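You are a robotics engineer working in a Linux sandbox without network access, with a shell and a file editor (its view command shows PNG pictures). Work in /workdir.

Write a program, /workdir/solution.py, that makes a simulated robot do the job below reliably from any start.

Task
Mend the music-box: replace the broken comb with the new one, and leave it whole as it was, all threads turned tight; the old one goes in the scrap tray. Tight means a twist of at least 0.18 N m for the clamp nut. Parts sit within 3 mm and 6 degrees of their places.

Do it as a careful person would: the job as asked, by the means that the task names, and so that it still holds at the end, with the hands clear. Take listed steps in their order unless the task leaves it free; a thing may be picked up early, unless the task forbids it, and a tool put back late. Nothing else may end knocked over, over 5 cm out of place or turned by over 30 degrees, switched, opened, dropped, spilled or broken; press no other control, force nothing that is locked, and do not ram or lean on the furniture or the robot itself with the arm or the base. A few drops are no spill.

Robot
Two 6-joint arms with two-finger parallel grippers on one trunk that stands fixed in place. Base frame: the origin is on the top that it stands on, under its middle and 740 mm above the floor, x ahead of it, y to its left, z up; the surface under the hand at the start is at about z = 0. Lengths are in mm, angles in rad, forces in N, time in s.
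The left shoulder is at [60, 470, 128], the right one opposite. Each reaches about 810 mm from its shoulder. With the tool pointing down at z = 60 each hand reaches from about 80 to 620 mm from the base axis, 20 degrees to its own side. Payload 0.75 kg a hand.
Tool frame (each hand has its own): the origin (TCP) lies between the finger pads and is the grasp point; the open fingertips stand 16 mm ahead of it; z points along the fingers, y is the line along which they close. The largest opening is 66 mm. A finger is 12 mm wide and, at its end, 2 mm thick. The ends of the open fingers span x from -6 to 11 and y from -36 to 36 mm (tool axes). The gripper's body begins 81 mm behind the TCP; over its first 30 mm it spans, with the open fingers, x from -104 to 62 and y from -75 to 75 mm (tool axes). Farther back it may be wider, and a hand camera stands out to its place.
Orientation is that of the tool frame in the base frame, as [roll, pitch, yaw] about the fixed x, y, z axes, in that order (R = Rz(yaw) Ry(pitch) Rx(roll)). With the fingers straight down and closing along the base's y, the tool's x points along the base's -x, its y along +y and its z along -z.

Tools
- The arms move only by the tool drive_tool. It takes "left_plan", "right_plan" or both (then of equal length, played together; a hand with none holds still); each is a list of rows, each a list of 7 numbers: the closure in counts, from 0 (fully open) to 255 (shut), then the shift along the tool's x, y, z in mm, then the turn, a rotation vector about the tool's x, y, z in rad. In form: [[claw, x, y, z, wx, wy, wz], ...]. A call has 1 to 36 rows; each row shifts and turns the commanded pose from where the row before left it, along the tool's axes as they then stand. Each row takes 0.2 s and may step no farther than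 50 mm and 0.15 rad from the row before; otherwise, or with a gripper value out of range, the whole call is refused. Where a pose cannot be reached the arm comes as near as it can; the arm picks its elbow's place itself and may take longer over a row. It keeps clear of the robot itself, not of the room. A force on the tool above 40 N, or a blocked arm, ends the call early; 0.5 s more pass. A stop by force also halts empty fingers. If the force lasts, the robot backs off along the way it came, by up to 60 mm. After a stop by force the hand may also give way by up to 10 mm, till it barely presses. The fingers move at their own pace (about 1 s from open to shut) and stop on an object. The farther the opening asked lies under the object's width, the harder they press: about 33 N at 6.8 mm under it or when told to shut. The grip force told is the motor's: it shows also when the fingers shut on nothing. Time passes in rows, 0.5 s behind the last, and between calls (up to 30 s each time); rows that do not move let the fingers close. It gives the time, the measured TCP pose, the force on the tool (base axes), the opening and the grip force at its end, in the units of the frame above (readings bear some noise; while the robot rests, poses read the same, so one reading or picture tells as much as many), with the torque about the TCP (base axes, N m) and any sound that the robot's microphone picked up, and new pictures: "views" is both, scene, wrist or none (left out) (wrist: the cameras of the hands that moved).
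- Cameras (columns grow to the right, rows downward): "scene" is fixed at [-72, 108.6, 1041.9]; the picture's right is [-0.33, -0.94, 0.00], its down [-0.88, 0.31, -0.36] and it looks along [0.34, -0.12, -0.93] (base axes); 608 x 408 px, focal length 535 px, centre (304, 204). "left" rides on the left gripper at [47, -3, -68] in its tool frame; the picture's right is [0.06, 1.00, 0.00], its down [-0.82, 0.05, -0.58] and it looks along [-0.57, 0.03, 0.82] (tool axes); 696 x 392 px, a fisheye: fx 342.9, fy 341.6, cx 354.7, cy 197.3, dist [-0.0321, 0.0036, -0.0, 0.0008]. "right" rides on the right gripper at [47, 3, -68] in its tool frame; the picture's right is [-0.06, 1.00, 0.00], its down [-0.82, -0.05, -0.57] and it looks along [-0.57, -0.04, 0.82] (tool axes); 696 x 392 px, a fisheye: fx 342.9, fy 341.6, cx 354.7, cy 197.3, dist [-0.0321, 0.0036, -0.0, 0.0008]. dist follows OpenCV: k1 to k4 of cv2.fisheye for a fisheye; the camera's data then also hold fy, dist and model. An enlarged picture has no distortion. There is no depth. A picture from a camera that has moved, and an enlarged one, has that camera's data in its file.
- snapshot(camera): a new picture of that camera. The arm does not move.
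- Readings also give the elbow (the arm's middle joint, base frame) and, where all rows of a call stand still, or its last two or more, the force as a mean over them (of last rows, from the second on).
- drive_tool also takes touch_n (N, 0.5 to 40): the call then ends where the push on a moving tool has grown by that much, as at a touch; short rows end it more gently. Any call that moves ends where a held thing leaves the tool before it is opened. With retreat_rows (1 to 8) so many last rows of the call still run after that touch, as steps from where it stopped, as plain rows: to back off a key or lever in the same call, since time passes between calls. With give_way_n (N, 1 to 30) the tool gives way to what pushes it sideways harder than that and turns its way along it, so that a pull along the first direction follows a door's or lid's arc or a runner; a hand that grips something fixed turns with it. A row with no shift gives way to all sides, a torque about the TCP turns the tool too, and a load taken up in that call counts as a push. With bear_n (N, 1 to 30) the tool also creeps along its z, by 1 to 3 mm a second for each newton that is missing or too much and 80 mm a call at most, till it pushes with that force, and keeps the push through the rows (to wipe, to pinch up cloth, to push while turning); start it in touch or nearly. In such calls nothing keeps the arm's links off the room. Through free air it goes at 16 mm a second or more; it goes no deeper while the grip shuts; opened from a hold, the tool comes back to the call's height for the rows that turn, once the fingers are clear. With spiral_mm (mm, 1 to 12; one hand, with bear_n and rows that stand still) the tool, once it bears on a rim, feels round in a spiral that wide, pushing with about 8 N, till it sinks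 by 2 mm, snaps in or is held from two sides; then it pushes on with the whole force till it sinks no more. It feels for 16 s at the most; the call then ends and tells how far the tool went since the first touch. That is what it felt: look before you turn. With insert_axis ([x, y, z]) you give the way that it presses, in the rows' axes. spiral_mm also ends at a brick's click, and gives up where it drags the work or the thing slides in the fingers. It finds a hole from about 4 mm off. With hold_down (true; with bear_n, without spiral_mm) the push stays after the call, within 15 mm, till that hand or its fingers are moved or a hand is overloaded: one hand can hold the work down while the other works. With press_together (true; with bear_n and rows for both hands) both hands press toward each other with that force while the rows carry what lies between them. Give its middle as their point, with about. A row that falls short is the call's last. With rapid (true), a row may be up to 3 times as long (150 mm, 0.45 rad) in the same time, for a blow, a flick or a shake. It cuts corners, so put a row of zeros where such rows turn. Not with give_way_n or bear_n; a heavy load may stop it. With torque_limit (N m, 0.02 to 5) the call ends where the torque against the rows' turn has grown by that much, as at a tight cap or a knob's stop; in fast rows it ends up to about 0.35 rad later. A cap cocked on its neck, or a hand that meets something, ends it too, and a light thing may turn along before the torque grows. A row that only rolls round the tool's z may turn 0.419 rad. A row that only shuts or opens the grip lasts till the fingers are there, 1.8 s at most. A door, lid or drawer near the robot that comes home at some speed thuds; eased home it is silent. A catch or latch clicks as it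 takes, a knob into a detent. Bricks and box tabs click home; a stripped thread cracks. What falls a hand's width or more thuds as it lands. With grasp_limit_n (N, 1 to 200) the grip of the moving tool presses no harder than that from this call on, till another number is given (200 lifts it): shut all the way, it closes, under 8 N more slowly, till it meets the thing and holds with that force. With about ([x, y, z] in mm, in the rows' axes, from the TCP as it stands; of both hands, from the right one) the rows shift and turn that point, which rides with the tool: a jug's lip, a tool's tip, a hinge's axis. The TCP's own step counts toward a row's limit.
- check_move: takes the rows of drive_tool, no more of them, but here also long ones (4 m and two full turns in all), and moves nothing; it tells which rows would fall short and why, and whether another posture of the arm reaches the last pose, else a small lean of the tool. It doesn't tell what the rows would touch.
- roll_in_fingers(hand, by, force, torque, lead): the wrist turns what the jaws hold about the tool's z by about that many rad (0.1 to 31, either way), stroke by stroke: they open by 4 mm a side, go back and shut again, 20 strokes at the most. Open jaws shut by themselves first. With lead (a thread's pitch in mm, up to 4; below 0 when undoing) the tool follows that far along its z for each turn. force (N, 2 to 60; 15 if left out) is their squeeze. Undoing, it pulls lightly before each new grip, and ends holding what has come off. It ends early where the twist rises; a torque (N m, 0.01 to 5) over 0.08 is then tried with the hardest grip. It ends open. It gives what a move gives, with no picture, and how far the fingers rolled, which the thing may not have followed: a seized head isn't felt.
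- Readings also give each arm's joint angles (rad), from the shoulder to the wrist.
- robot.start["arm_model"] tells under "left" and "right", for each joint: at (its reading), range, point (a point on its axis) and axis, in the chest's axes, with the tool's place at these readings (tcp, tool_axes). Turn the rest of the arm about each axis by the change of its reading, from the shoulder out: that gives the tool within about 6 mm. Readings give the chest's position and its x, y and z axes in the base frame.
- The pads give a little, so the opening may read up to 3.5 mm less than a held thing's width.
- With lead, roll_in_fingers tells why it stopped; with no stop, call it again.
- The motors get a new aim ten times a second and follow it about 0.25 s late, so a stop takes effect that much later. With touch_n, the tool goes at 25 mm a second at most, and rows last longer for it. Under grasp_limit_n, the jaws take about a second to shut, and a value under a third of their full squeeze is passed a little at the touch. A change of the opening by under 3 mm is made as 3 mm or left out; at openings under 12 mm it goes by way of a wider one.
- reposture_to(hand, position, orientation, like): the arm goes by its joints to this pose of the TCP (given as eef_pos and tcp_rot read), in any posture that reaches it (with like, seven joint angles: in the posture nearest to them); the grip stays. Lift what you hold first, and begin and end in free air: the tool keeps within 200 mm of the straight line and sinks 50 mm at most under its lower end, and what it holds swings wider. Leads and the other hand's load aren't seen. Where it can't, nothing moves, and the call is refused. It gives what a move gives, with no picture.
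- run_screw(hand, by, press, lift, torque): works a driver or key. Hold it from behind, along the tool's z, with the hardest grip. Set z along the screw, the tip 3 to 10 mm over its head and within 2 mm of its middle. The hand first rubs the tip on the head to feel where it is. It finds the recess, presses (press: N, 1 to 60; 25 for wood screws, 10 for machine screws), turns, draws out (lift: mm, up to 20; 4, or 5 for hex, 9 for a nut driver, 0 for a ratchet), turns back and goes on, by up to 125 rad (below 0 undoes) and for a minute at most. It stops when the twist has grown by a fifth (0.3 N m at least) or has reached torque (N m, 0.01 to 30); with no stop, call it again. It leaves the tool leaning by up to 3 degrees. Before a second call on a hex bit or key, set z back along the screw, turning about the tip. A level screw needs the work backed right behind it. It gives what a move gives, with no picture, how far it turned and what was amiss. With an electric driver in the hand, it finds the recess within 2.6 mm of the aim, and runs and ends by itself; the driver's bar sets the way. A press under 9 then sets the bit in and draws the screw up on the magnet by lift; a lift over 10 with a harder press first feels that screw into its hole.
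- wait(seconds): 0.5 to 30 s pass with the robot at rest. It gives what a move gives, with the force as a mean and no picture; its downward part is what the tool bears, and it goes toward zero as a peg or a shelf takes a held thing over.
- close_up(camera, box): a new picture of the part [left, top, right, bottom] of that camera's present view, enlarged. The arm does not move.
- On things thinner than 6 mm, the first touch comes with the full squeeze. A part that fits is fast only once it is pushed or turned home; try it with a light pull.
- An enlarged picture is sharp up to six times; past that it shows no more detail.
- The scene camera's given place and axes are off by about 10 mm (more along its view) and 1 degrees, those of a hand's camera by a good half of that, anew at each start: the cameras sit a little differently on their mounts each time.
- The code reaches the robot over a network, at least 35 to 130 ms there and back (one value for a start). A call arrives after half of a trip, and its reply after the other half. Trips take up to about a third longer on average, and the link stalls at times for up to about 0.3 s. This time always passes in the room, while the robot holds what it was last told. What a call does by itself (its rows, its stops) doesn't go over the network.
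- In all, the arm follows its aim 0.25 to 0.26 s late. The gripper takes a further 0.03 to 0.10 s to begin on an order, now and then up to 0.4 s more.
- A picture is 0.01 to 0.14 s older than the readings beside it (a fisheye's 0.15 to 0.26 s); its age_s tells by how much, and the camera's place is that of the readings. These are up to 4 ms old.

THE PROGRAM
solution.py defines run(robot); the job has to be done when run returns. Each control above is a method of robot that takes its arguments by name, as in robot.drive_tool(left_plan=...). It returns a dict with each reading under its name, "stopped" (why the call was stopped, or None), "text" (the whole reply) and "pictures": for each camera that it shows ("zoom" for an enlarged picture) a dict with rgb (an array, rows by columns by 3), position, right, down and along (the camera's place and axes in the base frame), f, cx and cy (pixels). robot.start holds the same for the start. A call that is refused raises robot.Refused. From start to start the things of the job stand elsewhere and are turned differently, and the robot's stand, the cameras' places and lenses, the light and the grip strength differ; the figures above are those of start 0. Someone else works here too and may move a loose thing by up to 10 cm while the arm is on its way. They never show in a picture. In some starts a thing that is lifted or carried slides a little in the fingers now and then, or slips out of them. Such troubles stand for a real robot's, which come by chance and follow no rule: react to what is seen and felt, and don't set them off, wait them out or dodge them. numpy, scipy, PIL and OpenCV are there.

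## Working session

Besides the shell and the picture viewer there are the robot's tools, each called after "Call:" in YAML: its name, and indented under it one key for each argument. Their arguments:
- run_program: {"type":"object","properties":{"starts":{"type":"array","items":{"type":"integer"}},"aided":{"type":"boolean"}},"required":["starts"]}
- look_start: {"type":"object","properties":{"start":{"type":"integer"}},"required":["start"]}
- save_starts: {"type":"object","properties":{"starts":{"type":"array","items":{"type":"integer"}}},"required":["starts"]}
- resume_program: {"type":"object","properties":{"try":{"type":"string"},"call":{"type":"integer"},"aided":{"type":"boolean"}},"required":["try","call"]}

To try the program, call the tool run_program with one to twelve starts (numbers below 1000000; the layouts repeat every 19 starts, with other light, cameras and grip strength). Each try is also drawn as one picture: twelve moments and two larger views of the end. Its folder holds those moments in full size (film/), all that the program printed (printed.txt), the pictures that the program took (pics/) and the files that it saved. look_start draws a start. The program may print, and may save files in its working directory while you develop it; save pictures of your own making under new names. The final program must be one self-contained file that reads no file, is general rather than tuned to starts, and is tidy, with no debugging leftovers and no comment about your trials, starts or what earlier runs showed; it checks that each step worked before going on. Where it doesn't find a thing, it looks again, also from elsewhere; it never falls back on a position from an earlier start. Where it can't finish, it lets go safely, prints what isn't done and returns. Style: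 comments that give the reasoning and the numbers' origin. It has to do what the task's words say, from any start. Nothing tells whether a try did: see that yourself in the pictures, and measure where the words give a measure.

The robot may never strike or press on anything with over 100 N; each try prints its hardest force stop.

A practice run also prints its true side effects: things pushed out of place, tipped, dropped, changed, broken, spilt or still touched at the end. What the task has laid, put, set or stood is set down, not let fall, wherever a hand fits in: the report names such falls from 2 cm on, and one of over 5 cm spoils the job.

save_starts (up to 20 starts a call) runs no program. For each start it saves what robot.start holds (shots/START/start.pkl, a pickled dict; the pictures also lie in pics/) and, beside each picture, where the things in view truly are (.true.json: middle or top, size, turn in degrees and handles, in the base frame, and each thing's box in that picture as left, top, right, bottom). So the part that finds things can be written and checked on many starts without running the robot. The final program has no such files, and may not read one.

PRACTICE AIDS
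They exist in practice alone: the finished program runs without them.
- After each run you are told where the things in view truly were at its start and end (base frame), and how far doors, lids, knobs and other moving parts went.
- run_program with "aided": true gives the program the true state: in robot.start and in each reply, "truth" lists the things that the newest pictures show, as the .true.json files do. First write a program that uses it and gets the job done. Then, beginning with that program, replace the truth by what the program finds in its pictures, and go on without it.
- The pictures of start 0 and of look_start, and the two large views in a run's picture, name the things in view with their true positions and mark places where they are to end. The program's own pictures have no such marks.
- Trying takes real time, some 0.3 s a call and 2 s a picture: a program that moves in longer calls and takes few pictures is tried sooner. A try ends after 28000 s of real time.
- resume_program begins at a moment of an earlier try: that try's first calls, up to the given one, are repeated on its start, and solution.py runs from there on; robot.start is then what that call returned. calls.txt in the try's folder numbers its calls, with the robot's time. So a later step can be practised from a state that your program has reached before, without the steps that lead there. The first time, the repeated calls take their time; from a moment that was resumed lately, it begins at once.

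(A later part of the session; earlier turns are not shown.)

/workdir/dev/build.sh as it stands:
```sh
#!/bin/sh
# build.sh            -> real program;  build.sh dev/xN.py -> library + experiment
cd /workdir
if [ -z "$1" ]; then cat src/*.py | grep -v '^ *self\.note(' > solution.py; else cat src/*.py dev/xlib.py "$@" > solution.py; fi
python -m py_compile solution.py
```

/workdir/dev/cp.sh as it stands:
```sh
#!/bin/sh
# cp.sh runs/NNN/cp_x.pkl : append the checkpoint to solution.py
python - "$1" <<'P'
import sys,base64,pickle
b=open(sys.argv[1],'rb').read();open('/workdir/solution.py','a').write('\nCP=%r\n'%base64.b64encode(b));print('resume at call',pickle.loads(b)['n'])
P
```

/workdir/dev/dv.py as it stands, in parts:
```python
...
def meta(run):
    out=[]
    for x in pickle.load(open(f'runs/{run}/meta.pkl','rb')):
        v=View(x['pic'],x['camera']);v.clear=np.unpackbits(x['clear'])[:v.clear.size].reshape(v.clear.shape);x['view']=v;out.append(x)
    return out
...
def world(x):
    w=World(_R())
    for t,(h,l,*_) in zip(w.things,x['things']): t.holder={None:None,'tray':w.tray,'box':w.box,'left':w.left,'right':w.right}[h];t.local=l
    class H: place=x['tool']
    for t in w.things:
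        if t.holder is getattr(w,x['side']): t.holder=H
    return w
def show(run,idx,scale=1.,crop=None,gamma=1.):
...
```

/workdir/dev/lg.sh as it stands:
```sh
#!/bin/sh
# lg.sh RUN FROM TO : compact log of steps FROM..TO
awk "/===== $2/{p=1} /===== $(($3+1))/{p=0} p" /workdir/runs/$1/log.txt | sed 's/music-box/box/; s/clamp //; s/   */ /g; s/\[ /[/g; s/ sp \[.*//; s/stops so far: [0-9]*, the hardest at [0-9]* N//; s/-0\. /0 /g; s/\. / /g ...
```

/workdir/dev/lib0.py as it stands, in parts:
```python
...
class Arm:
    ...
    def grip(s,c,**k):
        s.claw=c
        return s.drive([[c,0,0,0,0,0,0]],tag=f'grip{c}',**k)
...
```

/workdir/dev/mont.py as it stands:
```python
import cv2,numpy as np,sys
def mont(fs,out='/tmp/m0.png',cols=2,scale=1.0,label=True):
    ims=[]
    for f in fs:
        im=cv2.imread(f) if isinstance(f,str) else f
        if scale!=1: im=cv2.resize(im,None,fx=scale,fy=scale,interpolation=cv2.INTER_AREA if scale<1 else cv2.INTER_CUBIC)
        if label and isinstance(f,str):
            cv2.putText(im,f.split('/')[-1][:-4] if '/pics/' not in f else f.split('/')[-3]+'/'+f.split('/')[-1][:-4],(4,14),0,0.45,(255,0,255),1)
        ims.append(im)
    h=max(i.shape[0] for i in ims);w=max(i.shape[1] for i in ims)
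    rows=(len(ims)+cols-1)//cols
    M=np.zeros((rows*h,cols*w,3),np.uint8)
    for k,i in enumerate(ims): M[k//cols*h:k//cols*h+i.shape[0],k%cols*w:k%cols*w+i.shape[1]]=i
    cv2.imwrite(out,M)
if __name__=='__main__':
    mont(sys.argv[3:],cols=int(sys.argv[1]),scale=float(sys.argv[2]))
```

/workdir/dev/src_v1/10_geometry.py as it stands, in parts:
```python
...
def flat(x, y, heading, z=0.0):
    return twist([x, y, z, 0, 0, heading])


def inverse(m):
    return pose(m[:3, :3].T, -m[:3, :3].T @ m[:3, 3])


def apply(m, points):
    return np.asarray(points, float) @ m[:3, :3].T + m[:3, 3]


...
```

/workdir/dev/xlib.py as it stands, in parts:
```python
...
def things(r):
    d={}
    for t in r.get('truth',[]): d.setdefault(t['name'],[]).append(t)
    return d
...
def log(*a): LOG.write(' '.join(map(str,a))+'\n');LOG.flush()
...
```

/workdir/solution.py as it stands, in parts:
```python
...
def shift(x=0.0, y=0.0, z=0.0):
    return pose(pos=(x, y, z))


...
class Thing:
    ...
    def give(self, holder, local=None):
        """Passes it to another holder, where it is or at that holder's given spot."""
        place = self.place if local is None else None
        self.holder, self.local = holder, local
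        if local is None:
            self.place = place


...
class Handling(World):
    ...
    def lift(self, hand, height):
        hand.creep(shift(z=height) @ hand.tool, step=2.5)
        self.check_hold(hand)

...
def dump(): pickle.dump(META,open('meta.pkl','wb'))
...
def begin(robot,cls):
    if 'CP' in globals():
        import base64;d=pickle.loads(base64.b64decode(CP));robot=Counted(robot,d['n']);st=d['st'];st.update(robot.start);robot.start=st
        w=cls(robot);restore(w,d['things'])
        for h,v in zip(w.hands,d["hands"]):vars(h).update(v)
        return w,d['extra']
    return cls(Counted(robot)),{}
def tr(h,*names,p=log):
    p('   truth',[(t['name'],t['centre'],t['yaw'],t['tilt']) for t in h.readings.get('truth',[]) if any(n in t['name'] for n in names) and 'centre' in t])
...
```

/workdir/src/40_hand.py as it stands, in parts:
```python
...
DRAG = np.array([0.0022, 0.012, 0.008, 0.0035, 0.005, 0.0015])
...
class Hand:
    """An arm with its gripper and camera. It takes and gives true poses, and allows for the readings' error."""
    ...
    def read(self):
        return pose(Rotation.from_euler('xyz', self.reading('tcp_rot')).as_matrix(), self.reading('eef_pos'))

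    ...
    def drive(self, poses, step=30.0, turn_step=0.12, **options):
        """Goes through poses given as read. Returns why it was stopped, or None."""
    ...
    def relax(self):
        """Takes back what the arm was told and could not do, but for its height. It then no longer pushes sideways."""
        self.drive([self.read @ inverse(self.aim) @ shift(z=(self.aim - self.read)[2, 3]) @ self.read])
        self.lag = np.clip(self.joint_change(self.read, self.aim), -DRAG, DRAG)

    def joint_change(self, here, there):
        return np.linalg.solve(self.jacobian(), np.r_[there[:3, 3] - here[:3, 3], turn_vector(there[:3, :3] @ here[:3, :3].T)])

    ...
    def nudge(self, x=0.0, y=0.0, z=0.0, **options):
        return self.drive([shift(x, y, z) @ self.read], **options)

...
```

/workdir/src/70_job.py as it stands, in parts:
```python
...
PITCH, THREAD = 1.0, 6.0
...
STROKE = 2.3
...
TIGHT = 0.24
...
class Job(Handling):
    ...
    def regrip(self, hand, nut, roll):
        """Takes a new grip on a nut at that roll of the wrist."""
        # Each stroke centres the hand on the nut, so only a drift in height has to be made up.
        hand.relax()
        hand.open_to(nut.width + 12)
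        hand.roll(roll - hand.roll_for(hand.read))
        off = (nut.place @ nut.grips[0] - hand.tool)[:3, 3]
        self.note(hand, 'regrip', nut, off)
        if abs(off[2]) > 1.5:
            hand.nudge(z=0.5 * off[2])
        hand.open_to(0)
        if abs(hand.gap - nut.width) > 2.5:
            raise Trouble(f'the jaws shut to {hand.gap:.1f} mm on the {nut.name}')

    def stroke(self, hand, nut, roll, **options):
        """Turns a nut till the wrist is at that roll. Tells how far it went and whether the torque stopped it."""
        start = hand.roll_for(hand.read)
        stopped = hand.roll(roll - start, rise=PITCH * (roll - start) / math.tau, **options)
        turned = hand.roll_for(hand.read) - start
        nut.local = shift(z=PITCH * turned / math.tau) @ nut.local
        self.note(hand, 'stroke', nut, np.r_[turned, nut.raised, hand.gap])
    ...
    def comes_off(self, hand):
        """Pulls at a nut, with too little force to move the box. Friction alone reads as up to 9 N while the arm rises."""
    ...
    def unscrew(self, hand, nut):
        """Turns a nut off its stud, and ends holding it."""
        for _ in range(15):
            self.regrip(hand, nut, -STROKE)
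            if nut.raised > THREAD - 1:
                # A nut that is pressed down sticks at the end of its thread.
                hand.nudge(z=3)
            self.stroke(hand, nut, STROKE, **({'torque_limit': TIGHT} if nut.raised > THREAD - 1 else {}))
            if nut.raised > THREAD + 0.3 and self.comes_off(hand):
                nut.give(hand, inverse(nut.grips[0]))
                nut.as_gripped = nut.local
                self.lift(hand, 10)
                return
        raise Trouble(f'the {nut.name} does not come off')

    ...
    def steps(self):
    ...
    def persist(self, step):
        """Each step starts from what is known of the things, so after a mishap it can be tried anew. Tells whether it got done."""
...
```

```bash
cd /workdir && cat > /tmp/a.py <<'E'
exec(open('/workdir/dev/dv.py').read())
def nutinfo(run,lo,hi):
    M=meta(run)
    for i in range(lo,min(hi,len(M))):
        x=M[i];T=x['truth'] or []
        if 'things' not in x: continue
        held=[k for k in (5,6) if x['things'][k][0]==x['side']]
        b=[t for t in T if t['name']=='musical box'];n=[t for t in T if t['name']=='clamp nut']
        if not(b and n and held): continue
        B=flat(*b[0]['centre'][:2],math.radians(b[0]['yaw']));n=max(n,key=lambda t:t['centre'][2])
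        w=world(x);nut=w.things[held[0]];bf=[p for j,p,s in x['fits'] if j==0]
        est=apply(inverse((bf[0] if bf else w.box.place)@nut.seat)@nut.place,[0,0,7])
        print(i,'true',apply(inverse(B@nut.seat),n['centre']).round(1),'tilt',n['tilt'],'est',est.round(1),'boxtilt',b[0]['tilt'])
print(meta('029_start7')[120]['truth'][:2])
nutinfo('029_start7',112,141);print();nutinfo('029_start17',118,150)
E
python /tmp/a.py
```

```text
[{'name': 'musical box', 'centre': [249.0, -15.0, 40.0], 'size': [300.0, 160.0, 80.0], 'yaw': -113.0, 'tilt': 0, 'foot_top_z': [0.0, 80.0]}, {'name': 'new comb', 'centre': [235.0, -9.0, 47.0], 'size': [120.0, 68.0, 10.0], 'yaw': -113.0, 'tilt': 0, 'foot_top_z': [42.0, 52.0]}]
112 true [-141.9   -7.5  -21. ] tilt 90 est [ 50.7  -1.1 -26.8] boxtilt 0
113 true [ 49.8  -1.1 -13. ] tilt 1 est [ 49.1  -1.1 -12.8] boxtilt 0
114 true [50.7 -0.7 25. ] tilt 1 est [49.6 -0.2 24.4] boxtilt 0
115 true [ 6.6 -4.2 46. ] tilt 1 est [ 7.3 -1.5 44.2] boxtilt 0
116 true [-3.5 -0.9 22. ] tilt 1 est [-3.1  0.9 20.7] boxtilt 0
117 true [ 0.4 -2.5 15. ] tilt 1 est [ 0.5 -0.5 13.5] boxtilt 0
118 true [-0.9 -2.  24. ] tilt 1 est [-0.3  0.3 22.3] boxtilt 0
119 true [ 0.4 -2.5 21. ] tilt 1 est [ 0.5 -0.9 19.1] boxtilt 0
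120 true [-0.9 -2.  22. ] tilt 1 est [-0.5  0.2 19.7] boxtilt 0
121 true [ 1.9 -0.8 22. ] tilt 4 est [ 2.6  2.  20.4] boxtilt 0
122 true [-2.2 -1.4 27. ] tilt 4 est [-1.7  1.1 25.8] boxtilt 0
123 true [-2.2 -1.4 25. ] tilt 4 est [-1.2  0.9 23. ] boxtilt 0
124 true [ 0.9 -1.2 19. ] tilt 4 est [ 1.5  1.4 17.7] boxtilt 0
125 true [-1.3 -1.  20. ] tilt 4 est [-0.9  0.8 18.8] boxtilt 0
126 true [ 0.9 -1.2 25. ] tilt 4 est [ 1.7  0.6 23.3] boxtilt 0
127 true [-2.7 -2.7 25. ] tilt 4 est [-1.8 -0.6 23.1] boxtilt 0
128 true [-1.4 -3.3 25. ] tilt 4 est [-0.8 -0.6 23.5] boxtilt 0
129 true [-0.1 -3.8 21. ] tilt 4 est [-0.2 -1.7 19.6] boxtilt 0
130 true [ 2.1 -3.9 21. ] tilt 7 est [ 2.2 -1.2 19. ] boxtilt 0
131 true [-2.4 -3.7 27. ] tilt 7 est [-1.5 -1.  25. ] boxtilt 0
132 true [ 0.4 -2.5 23. ] tilt 7 est [ 0.4  0.7 20.9] boxtilt 0
133 true [ 2.3 -1.7 25. ] tilt 7 est [ 2.6  1.5 22.7] boxtilt 0
134 true [-0.5 -2.9 26. ] tilt 6 est [-0.2  0.1 23.8] boxtilt 0
135 true [-0.1 -3.8 28. ] tilt 6 est [ 0.2 -1.  25.5] boxtilt 0
136 true [-0.5 -2.9 22. ] tilt 6 est [-0.3  0.1 20.1] boxtilt 0
137 true [ 0.8 -3.4 20. ] tilt 6 est [ 1.4 -0.4 17.5] boxtilt 0
138 true [ 4.  -3.2 24. ] tilt 7 est [ 4.3 -1.1 21.3] boxtilt 0
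139 true [-4.1 -2.2 29. ] tilt 7 est [-3.2  0.2 27.9] boxtilt 0
140 true [-1.8 -2.3 22. ] tilt 7 est [-1.5  0.  19.8] boxtilt 0

118 true [-2.6 -0.7 23. ] tilt 1 est [-2.2 -0.1 22.2] boxtilt 0
119 true [ 0.3 -1.7 19. ] tilt 1 est [ 0.5 -0.3 18.4] boxtilt 0
126 true [84.4  0.3  7. ] tilt 0 est [-53.9  -1.3 -26.8] boxtilt 0
127 true [84.4  0.3  7. ] tilt 0 est [-53.3  -1.  -15.5] boxtilt 0
128 true [-53.7  -2.3  24. ] tilt 1 est [-53.9  -1.2  22.8] boxtilt 0
129 true [ 2.2 -7.3 46. ] tilt 2 est [ 1.9 -6.3 45.2] boxtilt 0
130 true [ 4.4  0.7 23. ] tilt 0 est [ 3.5  1.9 21.3] boxtilt 0
131 true [ 0.4  0.7 17. ] tilt 0 est [-0.6  1.3 16.3] boxtilt 0
132 true [ 0.3 -1.3 19. ] tilt 1 est [-0.5 -0.8 17.8] boxtilt 0
133 true [ 0.3 -2.3 26. ] tilt 1 est [-0.8 -2.3 26.2] boxtilt 0
134 true [ 2.4  1.7 24. ] tilt 1 est [ 1.5  1.4 24.1] boxtilt 0
135 true [ 1.4  2.7 25. ] tilt 0 est [ 1.   2.4 24.7] boxtilt 0
136 true [-0.6  1.7 15. ] tilt 1 est [-1.4  0.6 16.1] boxtilt 0
137 true [ 1.4  2.7 18. ] tilt 1 est [ 0.3  1.8 19.1] boxtilt 0
138 true [-0.6 -0.3 24. ] tilt 1 est [-1.7 -0.2 23.8] boxtilt 0
139 true [ 3.4 -0.3 27. ] tilt 1 est [ 2.2 -0.5 28.4] boxtilt 0
140 true [ 0.3 -1.3 21. ] tilt 1 est [ 0.1 -0.9 21.7] boxtilt 0
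141 true [-2.7 -1.2 23. ] tilt 1 est [-3.  -2.4 24.4] boxtilt 0
142 true [ 2.4  2.7 24. ] tilt 0 est [ 1.7  1.9 25.5] boxtilt 0
143 true [ 3.4  0.7 25. ] tilt 0 est [ 3.2  0.1 25.9] boxtilt 0
144 true [-1.6 -0.2 17. ] tilt 1 est [-2.6 -0.2 17.6] boxtilt 0
145 true [ 0.4 -0.3 16. ] tilt 0 est [-0.6  0.1 16.6] boxtilt 0
```

```bash
cd /workdir && cat > /tmp/a.py <<'E'
exec(open('/workdir/dev/dv.py').read())
a=show('029_start7',[120],2.0,gamma=1.0)
cv2.imwrite('/tmp/m0.png',a[0])
E
python /tmp/a.py
```

```text
(no output)
```

View /tmp/m0.png

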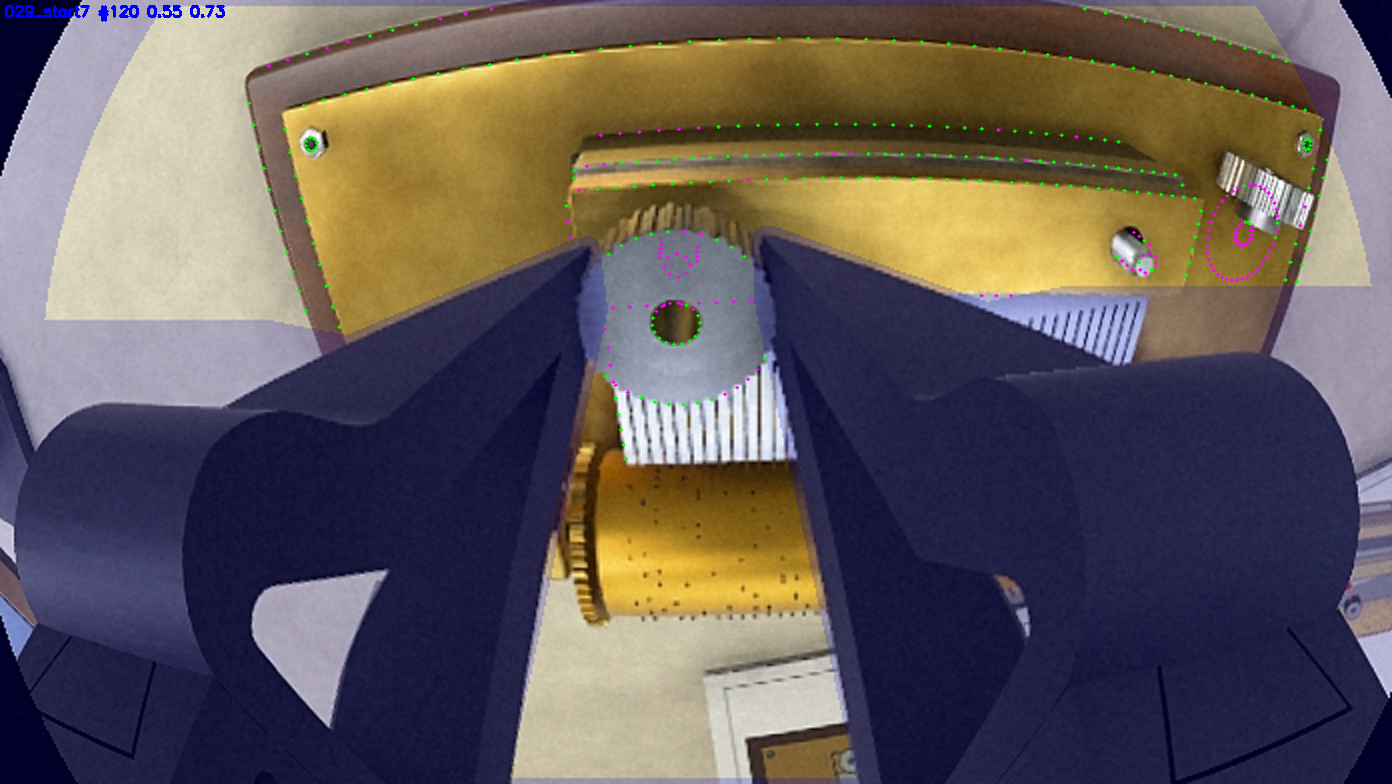

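```bash
cd /workdir
python - <<'E'
import re,glob
import numpy as np
for f in sorted(glob.glob('/workdir/runs/02[679]_start*/log.txt')):
    prev=None;out=[]
    for l in open(f):
        m=re.match(r'\s+#(\d+) t=(\d+) held (\w) (.*?) (0\.\d+) n=\d+ \[(.*?)\] gap (\S+)',l)
        if m:
            v=np.array(m[6].split(),float);k=(m[3],m[4])
            if prev and prev[0]==k and not prev[3] and (np.abs(v-prev[1])[:3].max()>2 or np.abs(v-prev[1])[3:].max()>3) and int(m[1])==prev[2]+1: out.append(f'#{m[1]} {m[4]} {m[5]} d={(v-prev[1]).round(1)}')
            prev=[k,v,int(m[1]),False]
        elif 'TOUCH' in l or 'since the first' in l or 'set down' in l:
            if prev: prev[3]=True
    if out: print(f.split('/')[3],*out,sep='\n    ')
E
```

```text
026_start8
    #70 clamp bar 0.57 d=[ 0.7  0.   0.9  0.  -5.1 -0.3]
    #86 right nut 0.62 d=[-0.5 -0.3  0.1 -1.1  3.8 -0. ]
027_start13
    #11 left nut 0.65 d=[ 0.8 -0.5 -2.1 -2.3  3.7  0. ]
    #26 right nut 0.60 d=[-2.2  0.1  3.   1.3  5.2  0.1]
    #88 right nut 0.65 d=[-0.3  0.3  0.8  3.2 -2.2  0. ]
    #124 left nut 0.61 d=[ 0.6 -0.6 -2.  -2.6  3.6  0. ]
027_start15
    #11 left nut 0.67 d=[ 1.6  0.1 -2.4  0.5  0.8  0. ]
    #19 right nut 0.71 d=[ 1.   0.6 -2.5  2.3  2.8  0. ]
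    #36 broken comb 0.54 d=[-0.2  0.2  1.   1.1 -4.6  0.8]
027_start17
    #41 broken comb 0.80 d=[ 0.  -0.2  1.8  0.5 -4.1 -0.7]
    #110 left nut 0.61 d=[-0.2 -0.7  0.4 -4.9  0.5  0. ]
027_start2
    #36 broken comb 0.63 d=[ 1.1  0.9 -2.2  2.6  2.   1.3]
    #166 new comb 0.14 d=[-1.8 -1.6  0.3 -0.3  5.5 -3.3]
027_start4
    #19 right nut 0.71 d=[ 0.4  0.2 -2.6  0.2 -0.1  0. ]
027_start6
    #93 left nut 0.67 d=[ 1.4  0.4 -2.6  1.1  1.8  0. ]
    #95 left nut 0.60 d=[-0.6 -0.4  0.3 -2.6  3.9 -0.1]
029_start17
    #94 clamp bar 0.57 d=[ 1.1 -0.3  2.4  0.9 -2.1 -0.3]
    #99 clamp bar 0.64 d=[ 1.3  0.1 -1.5 -0.1 -3.2 -0.2]
    #136 left nut 0.50 d=[ 0.2 -0.2 -2.2 -0.1 -0.   0. ]
029_start7
    #55 new comb 0.50 d=[ 2.6 -0.3 -2.9 -0.5 -1.2 -0.4]
    #83 clamp bar 0.67 d=[-2.1  0.6  4.7 -0.7 -2.7  0. ]
    #98 clamp bar 0.65 d=[ 1.1 -0.1  1.5 -0.3 -5.3 -0.4]
    #153 right nut 0.50 d=[-1.3 -0.2  2.2 -0.1  0.1  0. ]
```

```bash
cd /workdir && for s in 6 7 9 10 11; do echo "--- $s"; grep -A4 "has slipped" runs/029_start$s/log.txt | grep -E "truth|!!!" | cut -c1-200; grep -B1 -E "^CHECKPOINT" runs/029_start$s/log.txt | grep -o "musical box', \[[^]]*\], [-0-9.]*" | sed "s/musical box', //" | tr '\n' ' '; echo; done; for r in runs/027_start{0,3,4,13,15} runs/029_start{1,5,12,17}; do echo -n "$r "; grep -B1 -E "^CHECKPOINT" $r/log.txt | grep -o "musical box', \[[^]]*\], [-0-9.]*" | sed "s/musical box', //; s/, 40.0//; s/\.0//g" | tr '\n' ' '; echo; done
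```

```text
--- 6
!!!! Trouble: the broken comb has slipped out of the left hand.
   truth [('new comb', [386.0, -351.0, 5.0], 5.0, 0), ('broken comb', [271.0, -104.0, 47.0], -67.0, 0)]
[290.0, -92.0, 40.0], -68.0 [286.0, -95.0, 40.0], -67.0 [284.0, -97.0, 40.0], -67.0 [284.0, -97.0, 40.0], -67.0 [284.0, -98.0, 40.0], -67.0 [284.0, -98.0, 40.0], -67.0 [284.0, -98.0, 40.0], -67.0 [283.0, -99.0, 40.0], -68.0 
--- 7
!!!! Trouble: the new comb has slipped out of the right hand.
   truth [('new comb', [234.0, 23.0, 63.0], -108.0, 12), ('broken comb', [287.0, 328.0, 9.0], -96.0, 0)]
!!!! Trouble: the new comb has slipped out of the left hand.
   truth [('new comb', [235.0, -9.0, 47.0], -113.0, 0), ('broken comb', [287.0, 328.0, 9.0], -96.0, 0)]
   truth [('musical box', [249.0, -15.0, 40.0], -113.0, 0), ('new comb', [235.0, -9.0, 47.0], -113.0, 0), ('clamp bar', [138.0, 157.0, 4.0], -115.0, 0), ('clamp nut', [248.0, 94.0, 39.0], 59.0, 90), (
[241.0, 16.0, 40.0], -115.0 [241.0, 16.0, 40.0], -115.0 [241.0, 16.0, 40.0], -115.0 [241.0, 16.0, 40.0], -115.0 [241.0, 16.0, 40.0], -115.0 [249.0, -15.0, 40.0], -113.0 [249.0, -15.0, 40.0], -113.0 [249.0, -15.0, 40.0], -113.0 
--- 9
!!!! Trouble: the right nut has slipped out of the right hand.
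   truth [('clamp nut', [188.0, 2.0, 33.0], -11.0, 0), ('clamp nut', [306.0, -144.0, 33.0], -27.0, 180)]
   truth [('musical box', [277.0, -53.0, 40.0], -51.0, 0), ('new comb', [224.0, -317.0, 5.0], -101.0, 0), ('clamp bar', [249.0, -76.0, 56.0], -51.0, 0), ('clamp nut', [188.0, 2.0, 33.0], -11.0, 0), ('
[278.0, -50.0, 40.0], -50.0 [278.0, -51.0, 40.0], -50.0 [277.0, -53.0, 40.0], -51.0 [277.0, -53.0, 40.0], -51.0 [277.0, -53.0, 40.0], -51.0 [277.0, -53.0, 40.0], -51.0 [277.0, -53.0, 40.0], -51.0 
--- 10
!!!! Trouble: the clamp bar has slipped out of the left hand.
   truth [('clamp bar', [253.0, -17.0, 56.0], -109.0, 0)]
[287.0, -21.0, 40.0], -110.0 [288.0, -26.0, 40.0], -110.0 [287.0, -29.0, 40.0], -109.0 [287.0, -29.0, 40.0], -109.0 [287.0, -29.0, 40.0], -109.0 
--- 11
!!!! Trouble: the left nut has slipped out of the left hand.
   truth [('clamp nut', [270.0, 47.0, 59.0], 112.0, 180), ('clamp nut', [293.0, -45.0, 67.0], -23.0, 0)]
[293.0, 14.0, 40.0], -46.0 [293.0, 14.0, 40.0], -46.0 [292.0, 11.0, 40.0], -47.0 [292.0, 11.0, 40.0], -47.0 [292.0, 11.0, 40.0], -47.0 [292.0, 11.0, 40.0], -47.0 [292.0, 11.0, 40.0], -47.0 [291.0, 10.0, 40.0], -48.0 
runs/027_start0 [203, -20], -65 [203, -20], -65 [203, -20], -65 [203, -20], -65 [203, -20], -65 [203, -20], -65 [203, -20], -65 [203, -20], -65 
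runs/027_start3 [234, -164], -76 [233, -165], -75 [233, -165], -75 [233, -165], -75 [233, -165], -75 [233, -165], -75 [233, -165], -75 [233, -165], -75 
runs/027_start4 [291, -99], -101 [291, -99], -101 [291, -99], -101 [291, -99], -101 [291, -99], -101 [291, -99], -101 [291, -99], -101 [291, -99], -101 
runs/027_start13 [230, -31], -130 [230, -31], -130 [229, -34], -130 [229, -34], -130 [229, -34], -130 [229, -34], -130 [229, -34], -130 [229, -34], -131 
runs/027_start15 [225, -82], -131 [224, -83], -130 [224, -83], -130 [224, -83], -130 [224, -83], -130 [224, -83], -130 [224, -83], -130 [224, -83], -130 
runs/029_start1 [298, 88], -119 [298, 88], -119 [298, 88], -119 [298, 88], -119 [298, 88], -119 [298, 88], -119 [298, 88], -119 [293, 93], -122 
runs/029_start5 [268, -22], -75 [268, -22], -75 [267, -24], -75 [267, -24], -75 [267, -24], -75 [267, -24], -75 [267, -24], -75 [265, -27], -75 
runs/029_start12 [213, -53], -124 [210, -42], -123 [210, -42], -123 [210, -42], -123 [210, -42], -123 [210, -42], -123 [210, -42], -123 [209, -43], -123 
runs/029_start17 [247, -10], -89 [247, -10], -89 [247, -10], -89 [247, -10], -89 [247, -10], -89 [247, -10], -89 [247, -10], -89 [247, -10], -89 
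```

```bash
cd /workdir && cat > /tmp/a.py <<'E'
exec(open('/workdir/dev/dv.py').read())
a=show('029_start9',[84],2.2,crop=(220,40,480,240))+show('029_start11',[98],2.2,crop=(220,0,480,200))
cv2.imwrite('/tmp/m0.png',np.hstack(a))
E
python /tmp/a.py
```

```text
(no output)
```

View /tmp/m0.png

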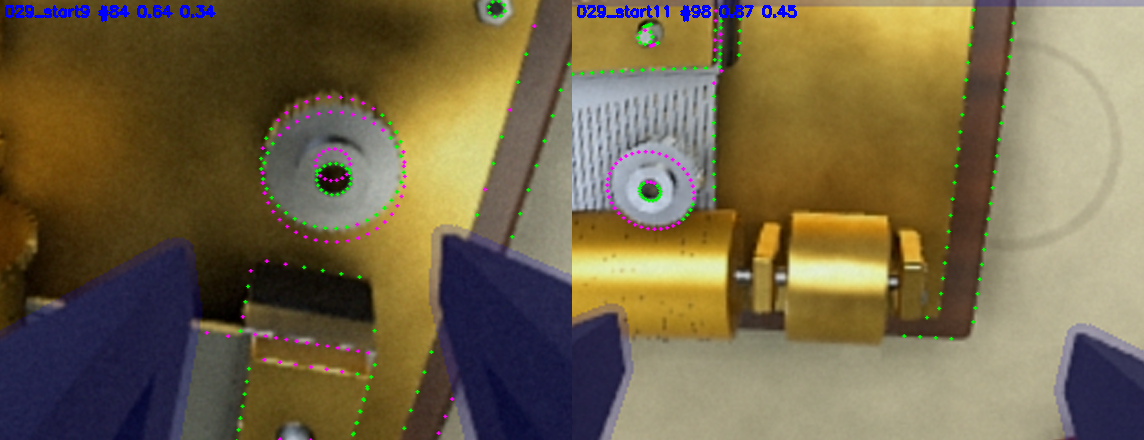

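```bash
cd /workdir
python - <<'E'
import re,glob
import numpy as np
np.set_printoptions(precision=1,suppress=True,linewidth=200)
for grp in ('027','029'):
  print(grp)
  for f in sorted(glob.glob(f'/workdir/runs/{grp}_start*/log.txt')):
    step=None;d={}
    for l in open(f):
        if l.startswith('====='): step=int(l.split()[1])
        m=re.match(r'\s+regrip .* nut \[(.*?)\] F',l)
        if m: d.setdefault(step,[]).append(np.array(m[1].split(),float))
    print(' ',f.split('/')[3][4:].ljust(8),' | '.join(f"{k}: xy {np.linalg.norm(v[0][:2]):.1f}/{np.linalg.norm(np.array(v)[:,:2],axis=1).max():.1f} z {v[0][2]:.1f} {min(a[2] for a in v):.1f}..{max(a[2] for a in v):.1f}" for k,v in d.items()))
E
sh dev/lg.sh 029_start12 1 1 | grep -E "regrip|stroke|down" | sed 's/ left nut//' | head -20
```

```text
027
  start0   1: xy 0.6/4.3 z 1.8 -4.2..3.2 | 2: xy 1.6/2.5 z 1.4 -3.6..3.5 | 7: xy 0.8/1.3 z 0.7 -1.2..2.8 | 8: xy 1.6/1.8 z -0.8 -0.8..1.1
  start1   1: xy 0.4/3.3 z 0.8 -6.5..2.5 | 2: xy 0.2/2.3 z 0.6 -2.9..2.5
  start13  1: xy 0.7/1.5 z 2.3 -4.9..3.2 | 2: xy 2.2/2.7 z 0.9 -5.7..3.3 | 7: xy 0.5/1.6 z 1.1 -1.1..2.7 | 8: xy 0.6/1.9 z -2.5 -3.2..5.2
  start15  1: xy 0.7/4.4 z 1.8 -3.1..3.7 | 2: xy 0.8/2.6 z 1.1 -3.0..3.5 | 7: xy 0.8/1.5 z 0.2 -2.7..3.0 | 8: xy 2.2/2.8 z -1.6 -1.9..1.9
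  start17  1: xy 2.0/2.2 z 3.3 -5.1..3.3 | 2: xy 1.0/3.3 z 1.9 -4.6..3.3 | 7: xy 1.3/1.8 z 1.9 -1.3..3.0 | 8: xy 7.2/7.2 z 7.7 7.7..7.7
  start2   1: xy 0.1/2.2 z 1.6 -3.7..2.7 | 2: xy 0.2/1.9 z 2.3 -5.2..3.0
  start3   1: xy 0.9/2.4 z 1.3 -0.1..1.8 | 2: xy 1.8/1.8 z 0.6 -1.2..2.0 | 7: xy 0.4/0.9 z -0.0 -0.2..2.5 | 8: xy 1.4/1.8 z -0.5 -1.3..3.2
  start4   1: xy 0.6/1.3 z 0.9 -4.3..3.0 | 2: xy 0.6/1.5 z 1.3 -3.8..2.7 | 7: xy 1.1/1.1 z -0.1 -0.2..1.7 | 8: xy 0.7/1.2 z -1.3 -1.3..1.4
  start5   1: xy 0.3/2.4 z 1.6 -4.4..2.5
  start6   1: xy 0.7/2.4 z 0.8 -5.3..3.3 | 2: xy 0.3/2.2 z 0.4 0.4..2.3 | 7: xy 0.9/1.4 z -0.5 -0.6..1.0 | 8: xy 2.6/2.6 z -3.4 -3.4..-3.4
029
  start1   1: xy 2.1/2.3 z 1.9 -1.9..3.0 | 2: xy 0.6/2.4 z 3.7 -2.6..3.7 | 7: xy 3.8/12.4 z 0.9 0.9..1.9 | 8: xy 0.6/2.1 z -0.0 -0.3..1.6
  start10  1: xy 3.1/24.9 z 3.8 -3.2..4.1 | 2: xy 3.3/5.0 z 2.3 -2.9..3.4
  start11  1: xy 2.0/2.1 z 3.5 -3.0..3.7 | 2: xy 0.2/4.3 z 4.4 -3.1..4.5 | 7: xy 1.6/3.7 z 0.2 -0.3..2.0
  start12  1: xy 1.2/13.4 z 4.1 -3.2..5.2 | 2: xy 2.5/2.5 z 1.8 -3.1..2.7 | 7: xy 1.5/3.7 z -0.0 -0.4..1.9 | 8: xy 2.3/3.6 z 0.0 -0.3..1.5
  start17  1: xy 2.6/2.6 z 4.1 -3.7..4.4 | 2: xy 2.9/3.8 z 1.7 -4.7..3.1 | 7: xy 2.2/3.7 z 0.2 -0.2..3.1 | 8: xy 1.0/1.3 z -3.3 -3.3..1.8
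  start2   
  start5   1: xy 2.1/2.1 z 3.2 -1.8..3.9 | 2: xy 1.4/4.6 z 2.3 -3.0..3.1 | 7: xy 3.2/6.2 z 0.4 0.1..1.8 | 8: xy 1.3/1.6 z -0.7 -0.7..1.8
  start6   1: xy 1.0/7.6 z 3.0 -3.3..3.5 | 2: xy 2.0/5.1 z 2.5 -3.4..3.4 | 7: xy 2.6/3.9 z -0.4 -0.6..2.4 | 8: xy 3.9/5.2 z -2.8 -2.8..2.0
  start7   1: xy 2.9/3.2 z 2.8 -3.0..3.2 | 2: xy 2.4/2.4 z 1.8 -2.5..2.9 | 7: xy 0.9/1.2 z 0.7 0.6..2.3
  start9   1: xy 1.6/2.9 z 2.9 -2.8..3.6 | 2: xy 0.7/5.5 z 2.1 -3.4..3.3
 down [0.95 -0.84 -0.64 -0.04 0.15 -0.02] F [1.5 -1.6 5 ] T [0.3 0.18 0.01] z 81.1
 regrip [1.15 -0.03 4.06] F [0.6 -2.7 3.3] T [0.26 0.08 0.07] z 76.4
 stroke [4.59 0.73 23.5 ] F [-1.4 4.6 -3.7] T [-0.31 -0.2 -0.04] z 77.0
 regrip [-12.85 -3.73 5.19] F [3.4 -0.4 -4.6] T [0.2 0 0.22] z 76.0
 stroke [4.57 1.46 22.9 ] F [-0.8 -2.3 -5.1] T [0.21 0.21 -0.06] z 78.4
 regrip [3.15 1.27 3.72] F [3.3 -9.3 -0.4] T [0.15 0.01 0.01] z 78.2
 stroke [4.59 2.19 24 ] F [-0.1 2 -4 ] T [0.27 -0.08 -0.04] z 78.5
 regrip [1.15 -3.03 3.55] F [-0.1 -0.4 -4.1] T [-0.31 -0.02 -0.03] z 79.1
 stroke [4.59 2.92 23.7 ] F [1.5 -4.2 0.8] T [-0.09 -0.14 -0.07] z 80.4
 regrip [0.85 -5.73 1.88] F [1 -5.3 -1.1] T [0.18 0.09 0.01] z 81.5
 stroke [4.59 3.65 24.2 ] F [-0.6 1 -1 ] T [-0.13 -0.03 -0.04] z 82.9
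 regrip [0.15 -7.83 -0.19] F [2.5 -9 0 ] T [0.25 -0.01 -0.02] z 84.3
 stroke [4.59 4.38 23.7 ] F [3.8 -14.5 2.3] T [0.46 0.17 -0.04] z 85.1
 regrip [0.15 -9.33 -1.06] F [0.6 -1.9 -3.4] T [-0.3 0.03 0.03] z 85.9
 stroke [4.58 5.11 23.8 ] F [1.2 -4.5 0.1] T [-0.14 -0.09 -0.05] z 87.4
 regrip [0.35 -11.03 -1.43] F [3.3 -12.4 0.4] T [0.25 0.17 0.05] z 87.0
 stroke [4.59 5.84 23.7 ] F [1.1 -4.5 -0.8] T [-0.24 0.05 -0.1 ] z 88.5
 regrip [2.55 -13.13 -3.2 ] F [2.5 -7.1 -3.3] T [0.1 0.13 -0.02] z 89.5
 stroke [4.6 6.57 24.2 ] F [3.2 -11.6 -2.3] T [0.12 0.05 0.03] z 91.9
 set down [-0.38] F [1.3 -5.4 1 ] T [0.09 -0.04 -0.01] z 50.6
```

```bash
cd /workdir
python - <<'E'
def sub(f,a,b):
    s=open(f).read();assert s.count(a)==1,(f,a,s.count(a));open(f,'w').write(s.replace(a,b))
H='src/40_hand.py'
sub(H,'''        """Takes back what the arm was told and could not do, but for its height. It then no longer pushes sideways."""
        self.drive([self.read @ inverse(self.aim) @ shift(z=(self.aim - self.read)[2, 3]) @ self.read])
        self.lag = np.clip(self.joint_change(self.read, self.aim), -DRAG, DRAG)
''','''        """Takes back what the arm was told and has not done. It then neither pushes nor creeps on."""
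        self.drive([self.read @ inverse(self.aim) @ self.read])
        self.lag = np.zeros(6)
''')
J='src/70_job.py'
sub(J,'''        # Each stroke centres the hand on the nut, so only a drift in height has to be made up.
        hand.relax()
''','')
sub(J,'''        if abs(off[2]) > 1.5:
            hand.nudge(z=0.5 * off[2])
''','''        # Each stroke centres the hand on the nut, so only a drift in height has to be made up.
        if abs(off[2]) > 2:
            hand.nudge(z=math.copysign(1.2, off[2]))
''')
sub(J,'''        for _ in range(15):
            self.regrip(hand, nut, -STROKE)
            if nut.raised > THREAD - 1:
                # A nut that is pressed down sticks at the end of its thread.
                hand.nudge(z=3)
            self.stroke(hand, nut, STROKE, **({'torque_limit': TIGHT} if nut.raised > THREAD - 1 else {}))
            if nut.raised > THREAD + 0.3 and self.comes_off(hand):
                nut.give(hand, inverse(nut.grips[0]))
                nut.as_gripped = nut.local
                self.lift(hand, 10)
                return
''','''        hand.relax()
        for _ in range(15):
            self.regrip(hand, nut, -STROKE)
            if nut.raised < THREAD - 1:
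                self.stroke(hand, nut, STROKE)
                continue
            # A nut that is pressed down sticks at the end of its thread.
            hand.nudge(z=3)
            self.stroke(hand, nut, STROKE, torque_limit=TIGHT)
            if nut.raised < THREAD + 0.3:
                hand.nudge(z=-3)
            elif self.comes_off(hand):
                nut.give(hand, inverse(nut.grips[0]))
                nut.as_gripped = nut.local
                self.lift(hand, 10)
                return
''')
E
cat > dev/x16.py <<'E'
import traceback,builtins
def run(robot):
    w,X=begin(robot,Job);steps=w.steps()
    try:
        for k in (1,2):
            log('=====',k)
            if k==2 or VAR: pass
            if (k+VAR)%2: Hand.relax=lambda h:h.nudge(z=3)
            else: Hand.relax=_relax
            print(k,'nudge' if (k+VAR)%2 else 'relax',w.persist(steps[k][1]));tr(w.left,'box',p=print)
    except Exception as e:
        print('CRASH',repr(e));log(traceback.format_exc())
    finally: dump()
_relax=Hand.relax
E
cat > dev/rg.py <<'E'
import re,sys,numpy as np
np.set_printoptions(precision=1,suppress=True,linewidth=200)
for r in sys.argv[1:]:
    d={};step=None
    for l in open(f'/workdir/runs/{r}/log.txt'):
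        if l.startswith('====='): step=int(l.split()[1])
        m=re.match(r'\s+regrip .* nut \[(.*?)\] F \[(.*?)\]',l)
        if m: d.setdefault(step,[]).append(np.array(m[1].split()+m[2].split(),float))
    for k,v in d.items(): v=np.array(v);print(r,k,'xy',np.linalg.norm(v[:,:2],axis=1),'z',v[:,2])
E
sh dev/build.sh dev/x16.py; echo "VAR=0" >> solution.py; sh dev/cp.sh runs/029_start12/cp_1.pkl
```

```text
resume at call 28
```

```bash
cd /workdir && sed -i 's/^        for k in (1,2):/        w.get_ready();VAR=int(robot.start["left_eef_pos"][0])%2\n        for k in (1,2):/; /if k==2 or VAR/d' dev/x16.py && sh dev/build.sh dev/x16.py && tail -18 solution.py
```

```text
    elif tag=='fallen': log(head,six(f.place).round(1));tr(h,t.name.split()[-1])
    elif tag=='part': log(head,six(inverse(w.box.place@t.seat)@f.place).round(1))
    else: log(head,'d',diff(inverse(f.place)@h.tool,inverse(t.place)@h.tool).round(1),'tcp',(inverse(f.place)@h.tool)[:3,3].round(1),'sp',(f.spread[:3]).round(2))
World.note=_note
import traceback,builtins
def run(robot):
    w,X=begin(robot,Job);steps=w.steps()
    try:
        w.get_ready();VAR=int(robot.start["left_eef_pos"][0])%2
        for k in (1,2):
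            log('=====',k)
            if (k+VAR)%2: Hand.relax=lambda h:h.nudge(z=3)
            else: Hand.relax=_relax
            print(k,'nudge' if (k+VAR)%2 else 'relax',w.persist(steps[k][1]));tr(w.left,'box',p=print)
    except Exception as e:
        print('CRASH',repr(e));log(traceback.format_exc())
    finally: dump()
_relax=Hand.relax
```

Call:
run_program:
  starts: [12,10,17,1,6]
  aided: true

```text
start 12: the program ran to its end; ended at 288 s after 179 calls; force stops 0; side effects: none; picture: runs/030_start12/film.png
truly, at the start (base frame, mm): musical box middle [213.0, -53.0, 40.0], turned -124.0 degrees; new comb middle [338.0, -339.0, 5.0], turned -47.0 degrees; clamp bar middle [183.0, -33.0, 56.0], turned -124.0 degrees; clamp nut middle [206.0, 2.0, 67.0], turned -124.0 degrees; clamp nut middle [159.0, -68.0, 67.0], turned -124.0 degrees; broken comb middle [200.0, -45.0, 47.0], turned -124.0 degrees; scrap tray inside top [354.0, 283.0, 4.0], turned -86.0 degrees; scrap tray middle [354.0, 283.0, 13.0], turned -86.0 degrees; leaflet middle [616.0, 15.0, 133.0], turned -97.0 degrees
truly, at the end (base frame, mm): musical box middle [213.0, -53.0, 40.0], turned -124.0 degrees; new comb middle [338.0, -339.0, 5.0], turned -47.0 degrees; clamp bar middle [183.0, -33.0, 56.0], turned -124.0 degrees; clamp nut middle [237.0, 47.0, 33.0], turned -18.0 degrees; clamp nut middle [128.0, -111.0, 33.0], turned -166.0 degrees; broken comb middle [200.0, -45.0, 47.0], turned -124.0 degrees; scrap tray inside top [354.0, 283.0, 4.0], turned -86.0 degrees; scrap tray middle [354.0, 283.0, 13.0], turned -86.0 degrees
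1 relax True
   truth [('musical box', [213.0, -53.0, 40.0], -124.0, 0)]
2 nudge True
   truth [('musical box', [213.0, -53.0, 40.0], -124.0, 0)]

start 10: the program ran to its end; ended at 293 s after 178 calls; force stops 0; side effects: none; picture: runs/030_start10/film.png
truly, at the start (base frame, mm): musical box middle [287.0, -21.0, 40.0], turned -110.0 degrees; new comb middle [212.0, -338.0, 5.0], turned -74.0 degrees; clamp bar middle [253.0, -9.0, 56.0], turned -110.0 degrees; clamp nut middle [267.0, 30.0, 67.0], turned -110.0 degrees; clamp nut middle [239.0, -49.0, 67.0], turned -110.0 degrees; broken comb middle [273.0, -16.0, 47.0], turned -110.0 degrees; scrap tray inside top [318.0, 316.0, 4.0], turned -97.0 degrees; leaflet middle [565.0, 27.0, 133.0], turned -96.0 degrees; scrap tray middle [318.0, 316.0, 13.0], turned -97.0 degrees
truly, at the end (base frame, mm): musical box middle [287.0, -22.0, 40.0], turned -110.0 degrees; new comb middle [212.0, -338.0, 5.0], turned -74.0 degrees; clamp bar middle [253.0, -9.0, 56.0], turned -110.0 degrees; clamp nut middle [287.0, 80.0, 33.0], turned -1.0 degrees; clamp nut middle [220.0, -99.0, 33.0], turned -140.0 degrees; broken comb middle [273.0, -17.0, 47.0], turned -110.0 degrees; scrap tray inside top [318.0, 316.0, 4.0], turned -97.0 degrees; scrap tray middle [318.0, 316.0, 13.0], turned -97.0 degrees; leaflet middle [565.0, 27.0, 133.0], turned -96.0 degrees
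1 relax True
   truth [('musical box', [287.0, -21.0, 40.0], -110.0, 0)]
2 nudge True
   truth [('musical box', [287.0, -22.0, 40.0], -110.0, 0)]

start 17: the program ran to its end; ended at 304 s after 183 calls; force stops 0; side effects: none; picture: runs/030_start17/film.png
truly, at the start (base frame, mm): musical box middle [247.0, -10.0, 40.0], turned -89.0 degrees; new comb middle [246.0, -274.0, 5.0], turned 30.0 degrees; clamp bar middle [211.0, -10.0, 56.0], turned -89.0 degrees; clamp nut middle [210.0, 32.0, 67.0], turned -89.0 degrees; clamp nut middle [212.0, -52.0, 67.0], turned -89.0 degrees; broken comb middle [232.0, -10.0, 47.0], turned -89.0 degrees; scrap tray inside top [195.0, 287.0, 4.0], turned -118.0 degrees; leaflet middle [481.0, -50.0, 133.0], turned -91.0 degrees; scrap tray middle [195.0, 287.0, 13.0], turned -118.0 degrees
truly, at the end (base frame, mm): musical box middle [246.0, -9.0, 40.0], turned -89.0 degrees; new comb middle [246.0, -274.0, 5.0], turned 30.0 degrees; clamp bar middle [211.0, -9.0, 56.0], turned -89.0 degrees; clamp nut middle [209.0, 87.0, 33.0], turned 29.0 degrees; clamp nut middle [212.0, -106.0, 33.0], turned -90.0 degrees; broken comb middle [232.0, -9.0, 47.0], turned -89.0 degrees; scrap tray inside top [195.0, 287.0, 4.0], turned -118.0 degrees; leaflet middle [481.0, -50.0, 133.0], turned -91.0 degrees; scrap tray middle [195.0, 287.0, 13.0], turned -118.0 degrees
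1 nudge True
   truth [('musical box', [246.0, -9.0, 40.0], -89.0, 0)]
2 relax True
   truth [('musical box', [246.0, -9.0, 40.0], -89.0, 0)]

start 1: the program ran to its end; ended at 304 s after 184 calls; force stops 0; side effects: none; picture: runs/030_start1/film.png
truly, at the start (base frame, mm): musical box middle [298.0, 88.0, 40.0], turned -119.0 degrees; new comb middle [210.0, -271.0, 5.0], turned -101.0 degrees; clamp bar middle [267.0, 105.0, 56.0], turned -119.0 degrees; clamp nut middle [287.0, 142.0, 67.0], turned -119.0 degrees; clamp nut middle [246.0, 69.0, 67.0], turned -119.0 degrees; broken comb middle [285.0, 95.0, 47.0], turned -119.0 degrees; scrap tray inside top [307.0, 392.0, 4.0], turned -76.0 degrees; scrap tray middle [307.0, 392.0, 13.0], turned -76.0 degrees; leaflet middle [583.0, 95.0, 133.0], turned -93.0 degrees
truly, at the end (base frame, mm): musical box middle [297.0, 89.0, 40.0], turned -120.0 degrees; new comb middle [210.0, -271.0, 5.0], turned -101.0 degrees; clamp bar middle [266.0, 107.0, 56.0], turned -120.0 degrees; clamp nut middle [315.0, 190.0, 33.0], turned -32.0 degrees; clamp nut middle [216.0, 22.0, 33.0], turned -22.0 degrees; broken comb middle [284.0, 96.0, 47.0], turned -120.0 degrees; leaflet middle [583.0, 95.0, 133.0], turned -93.0 degrees; scrap tray middle [307.0, 392.0, 13.0], turned -76.0 degrees
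1 relax True
   truth [('musical box', [298.0, 88.0, 40.0], -119.0, 0)]
2 nudge True
   truth [('musical box', [297.0, 89.0, 40.0], -120.0, 0)]

start 6: the program ran to its end; ended at 302 s after 180 calls; force stops 0; side effects: none; picture: runs/030_start6/film.png
truly, at the start (base frame, mm): musical box middle [290.0, -92.0, 40.0], turned -68.0 degrees; new comb middle [386.0, -351.0, 5.0], turned 5.0 degrees; clamp bar middle [256.0, -105.0, 56.0], turned -68.0 degrees; clamp nut middle [241.0, -66.0, 67.0], turned -68.0 degrees; clamp nut middle [272.0, -145.0, 67.0], turned -68.0 degrees; broken comb middle [276.0, -98.0, 47.0], turned -68.0 degrees; scrap tray inside top [187.0, 234.0, 4.0], turned -121.0 degrees; leaflet middle [546.0, -46.0, 133.0], turned -90.0 degrees; scrap tray middle [187.0, 234.0, 13.0], turned -121.0 degrees
truly, at the end (base frame, mm): musical box middle [288.0, -94.0, 40.0], turned -69.0 degrees; new comb middle [386.0, -351.0, 5.0], turned 5.0 degrees; clamp bar middle [254.0, -107.0, 56.0], turned -69.0 degrees; clamp nut middle [221.0, -14.0, 33.0], turned -45.0 degrees; clamp nut middle [289.0, -195.0, 33.0], turned -59.0 degrees; broken comb middle [274.0, -99.0, 47.0], turned -69.0 degrees; scrap tray inside top [187.0, 234.0, 4.0], turned -121.0 degrees; leaflet middle [546.0, -46.0, 133.0], turned -90.0 degrees; scrap tray middle [187.0, 234.0, 13.0], turned -121.0 degrees
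1 relax True
   truth [('musical box', [290.0, -92.0, 40.0], -68.0, 0)]
2 nudge True
   truth [('musical box', [288.0, -94.0, 40.0], -69.0, 0)]
```

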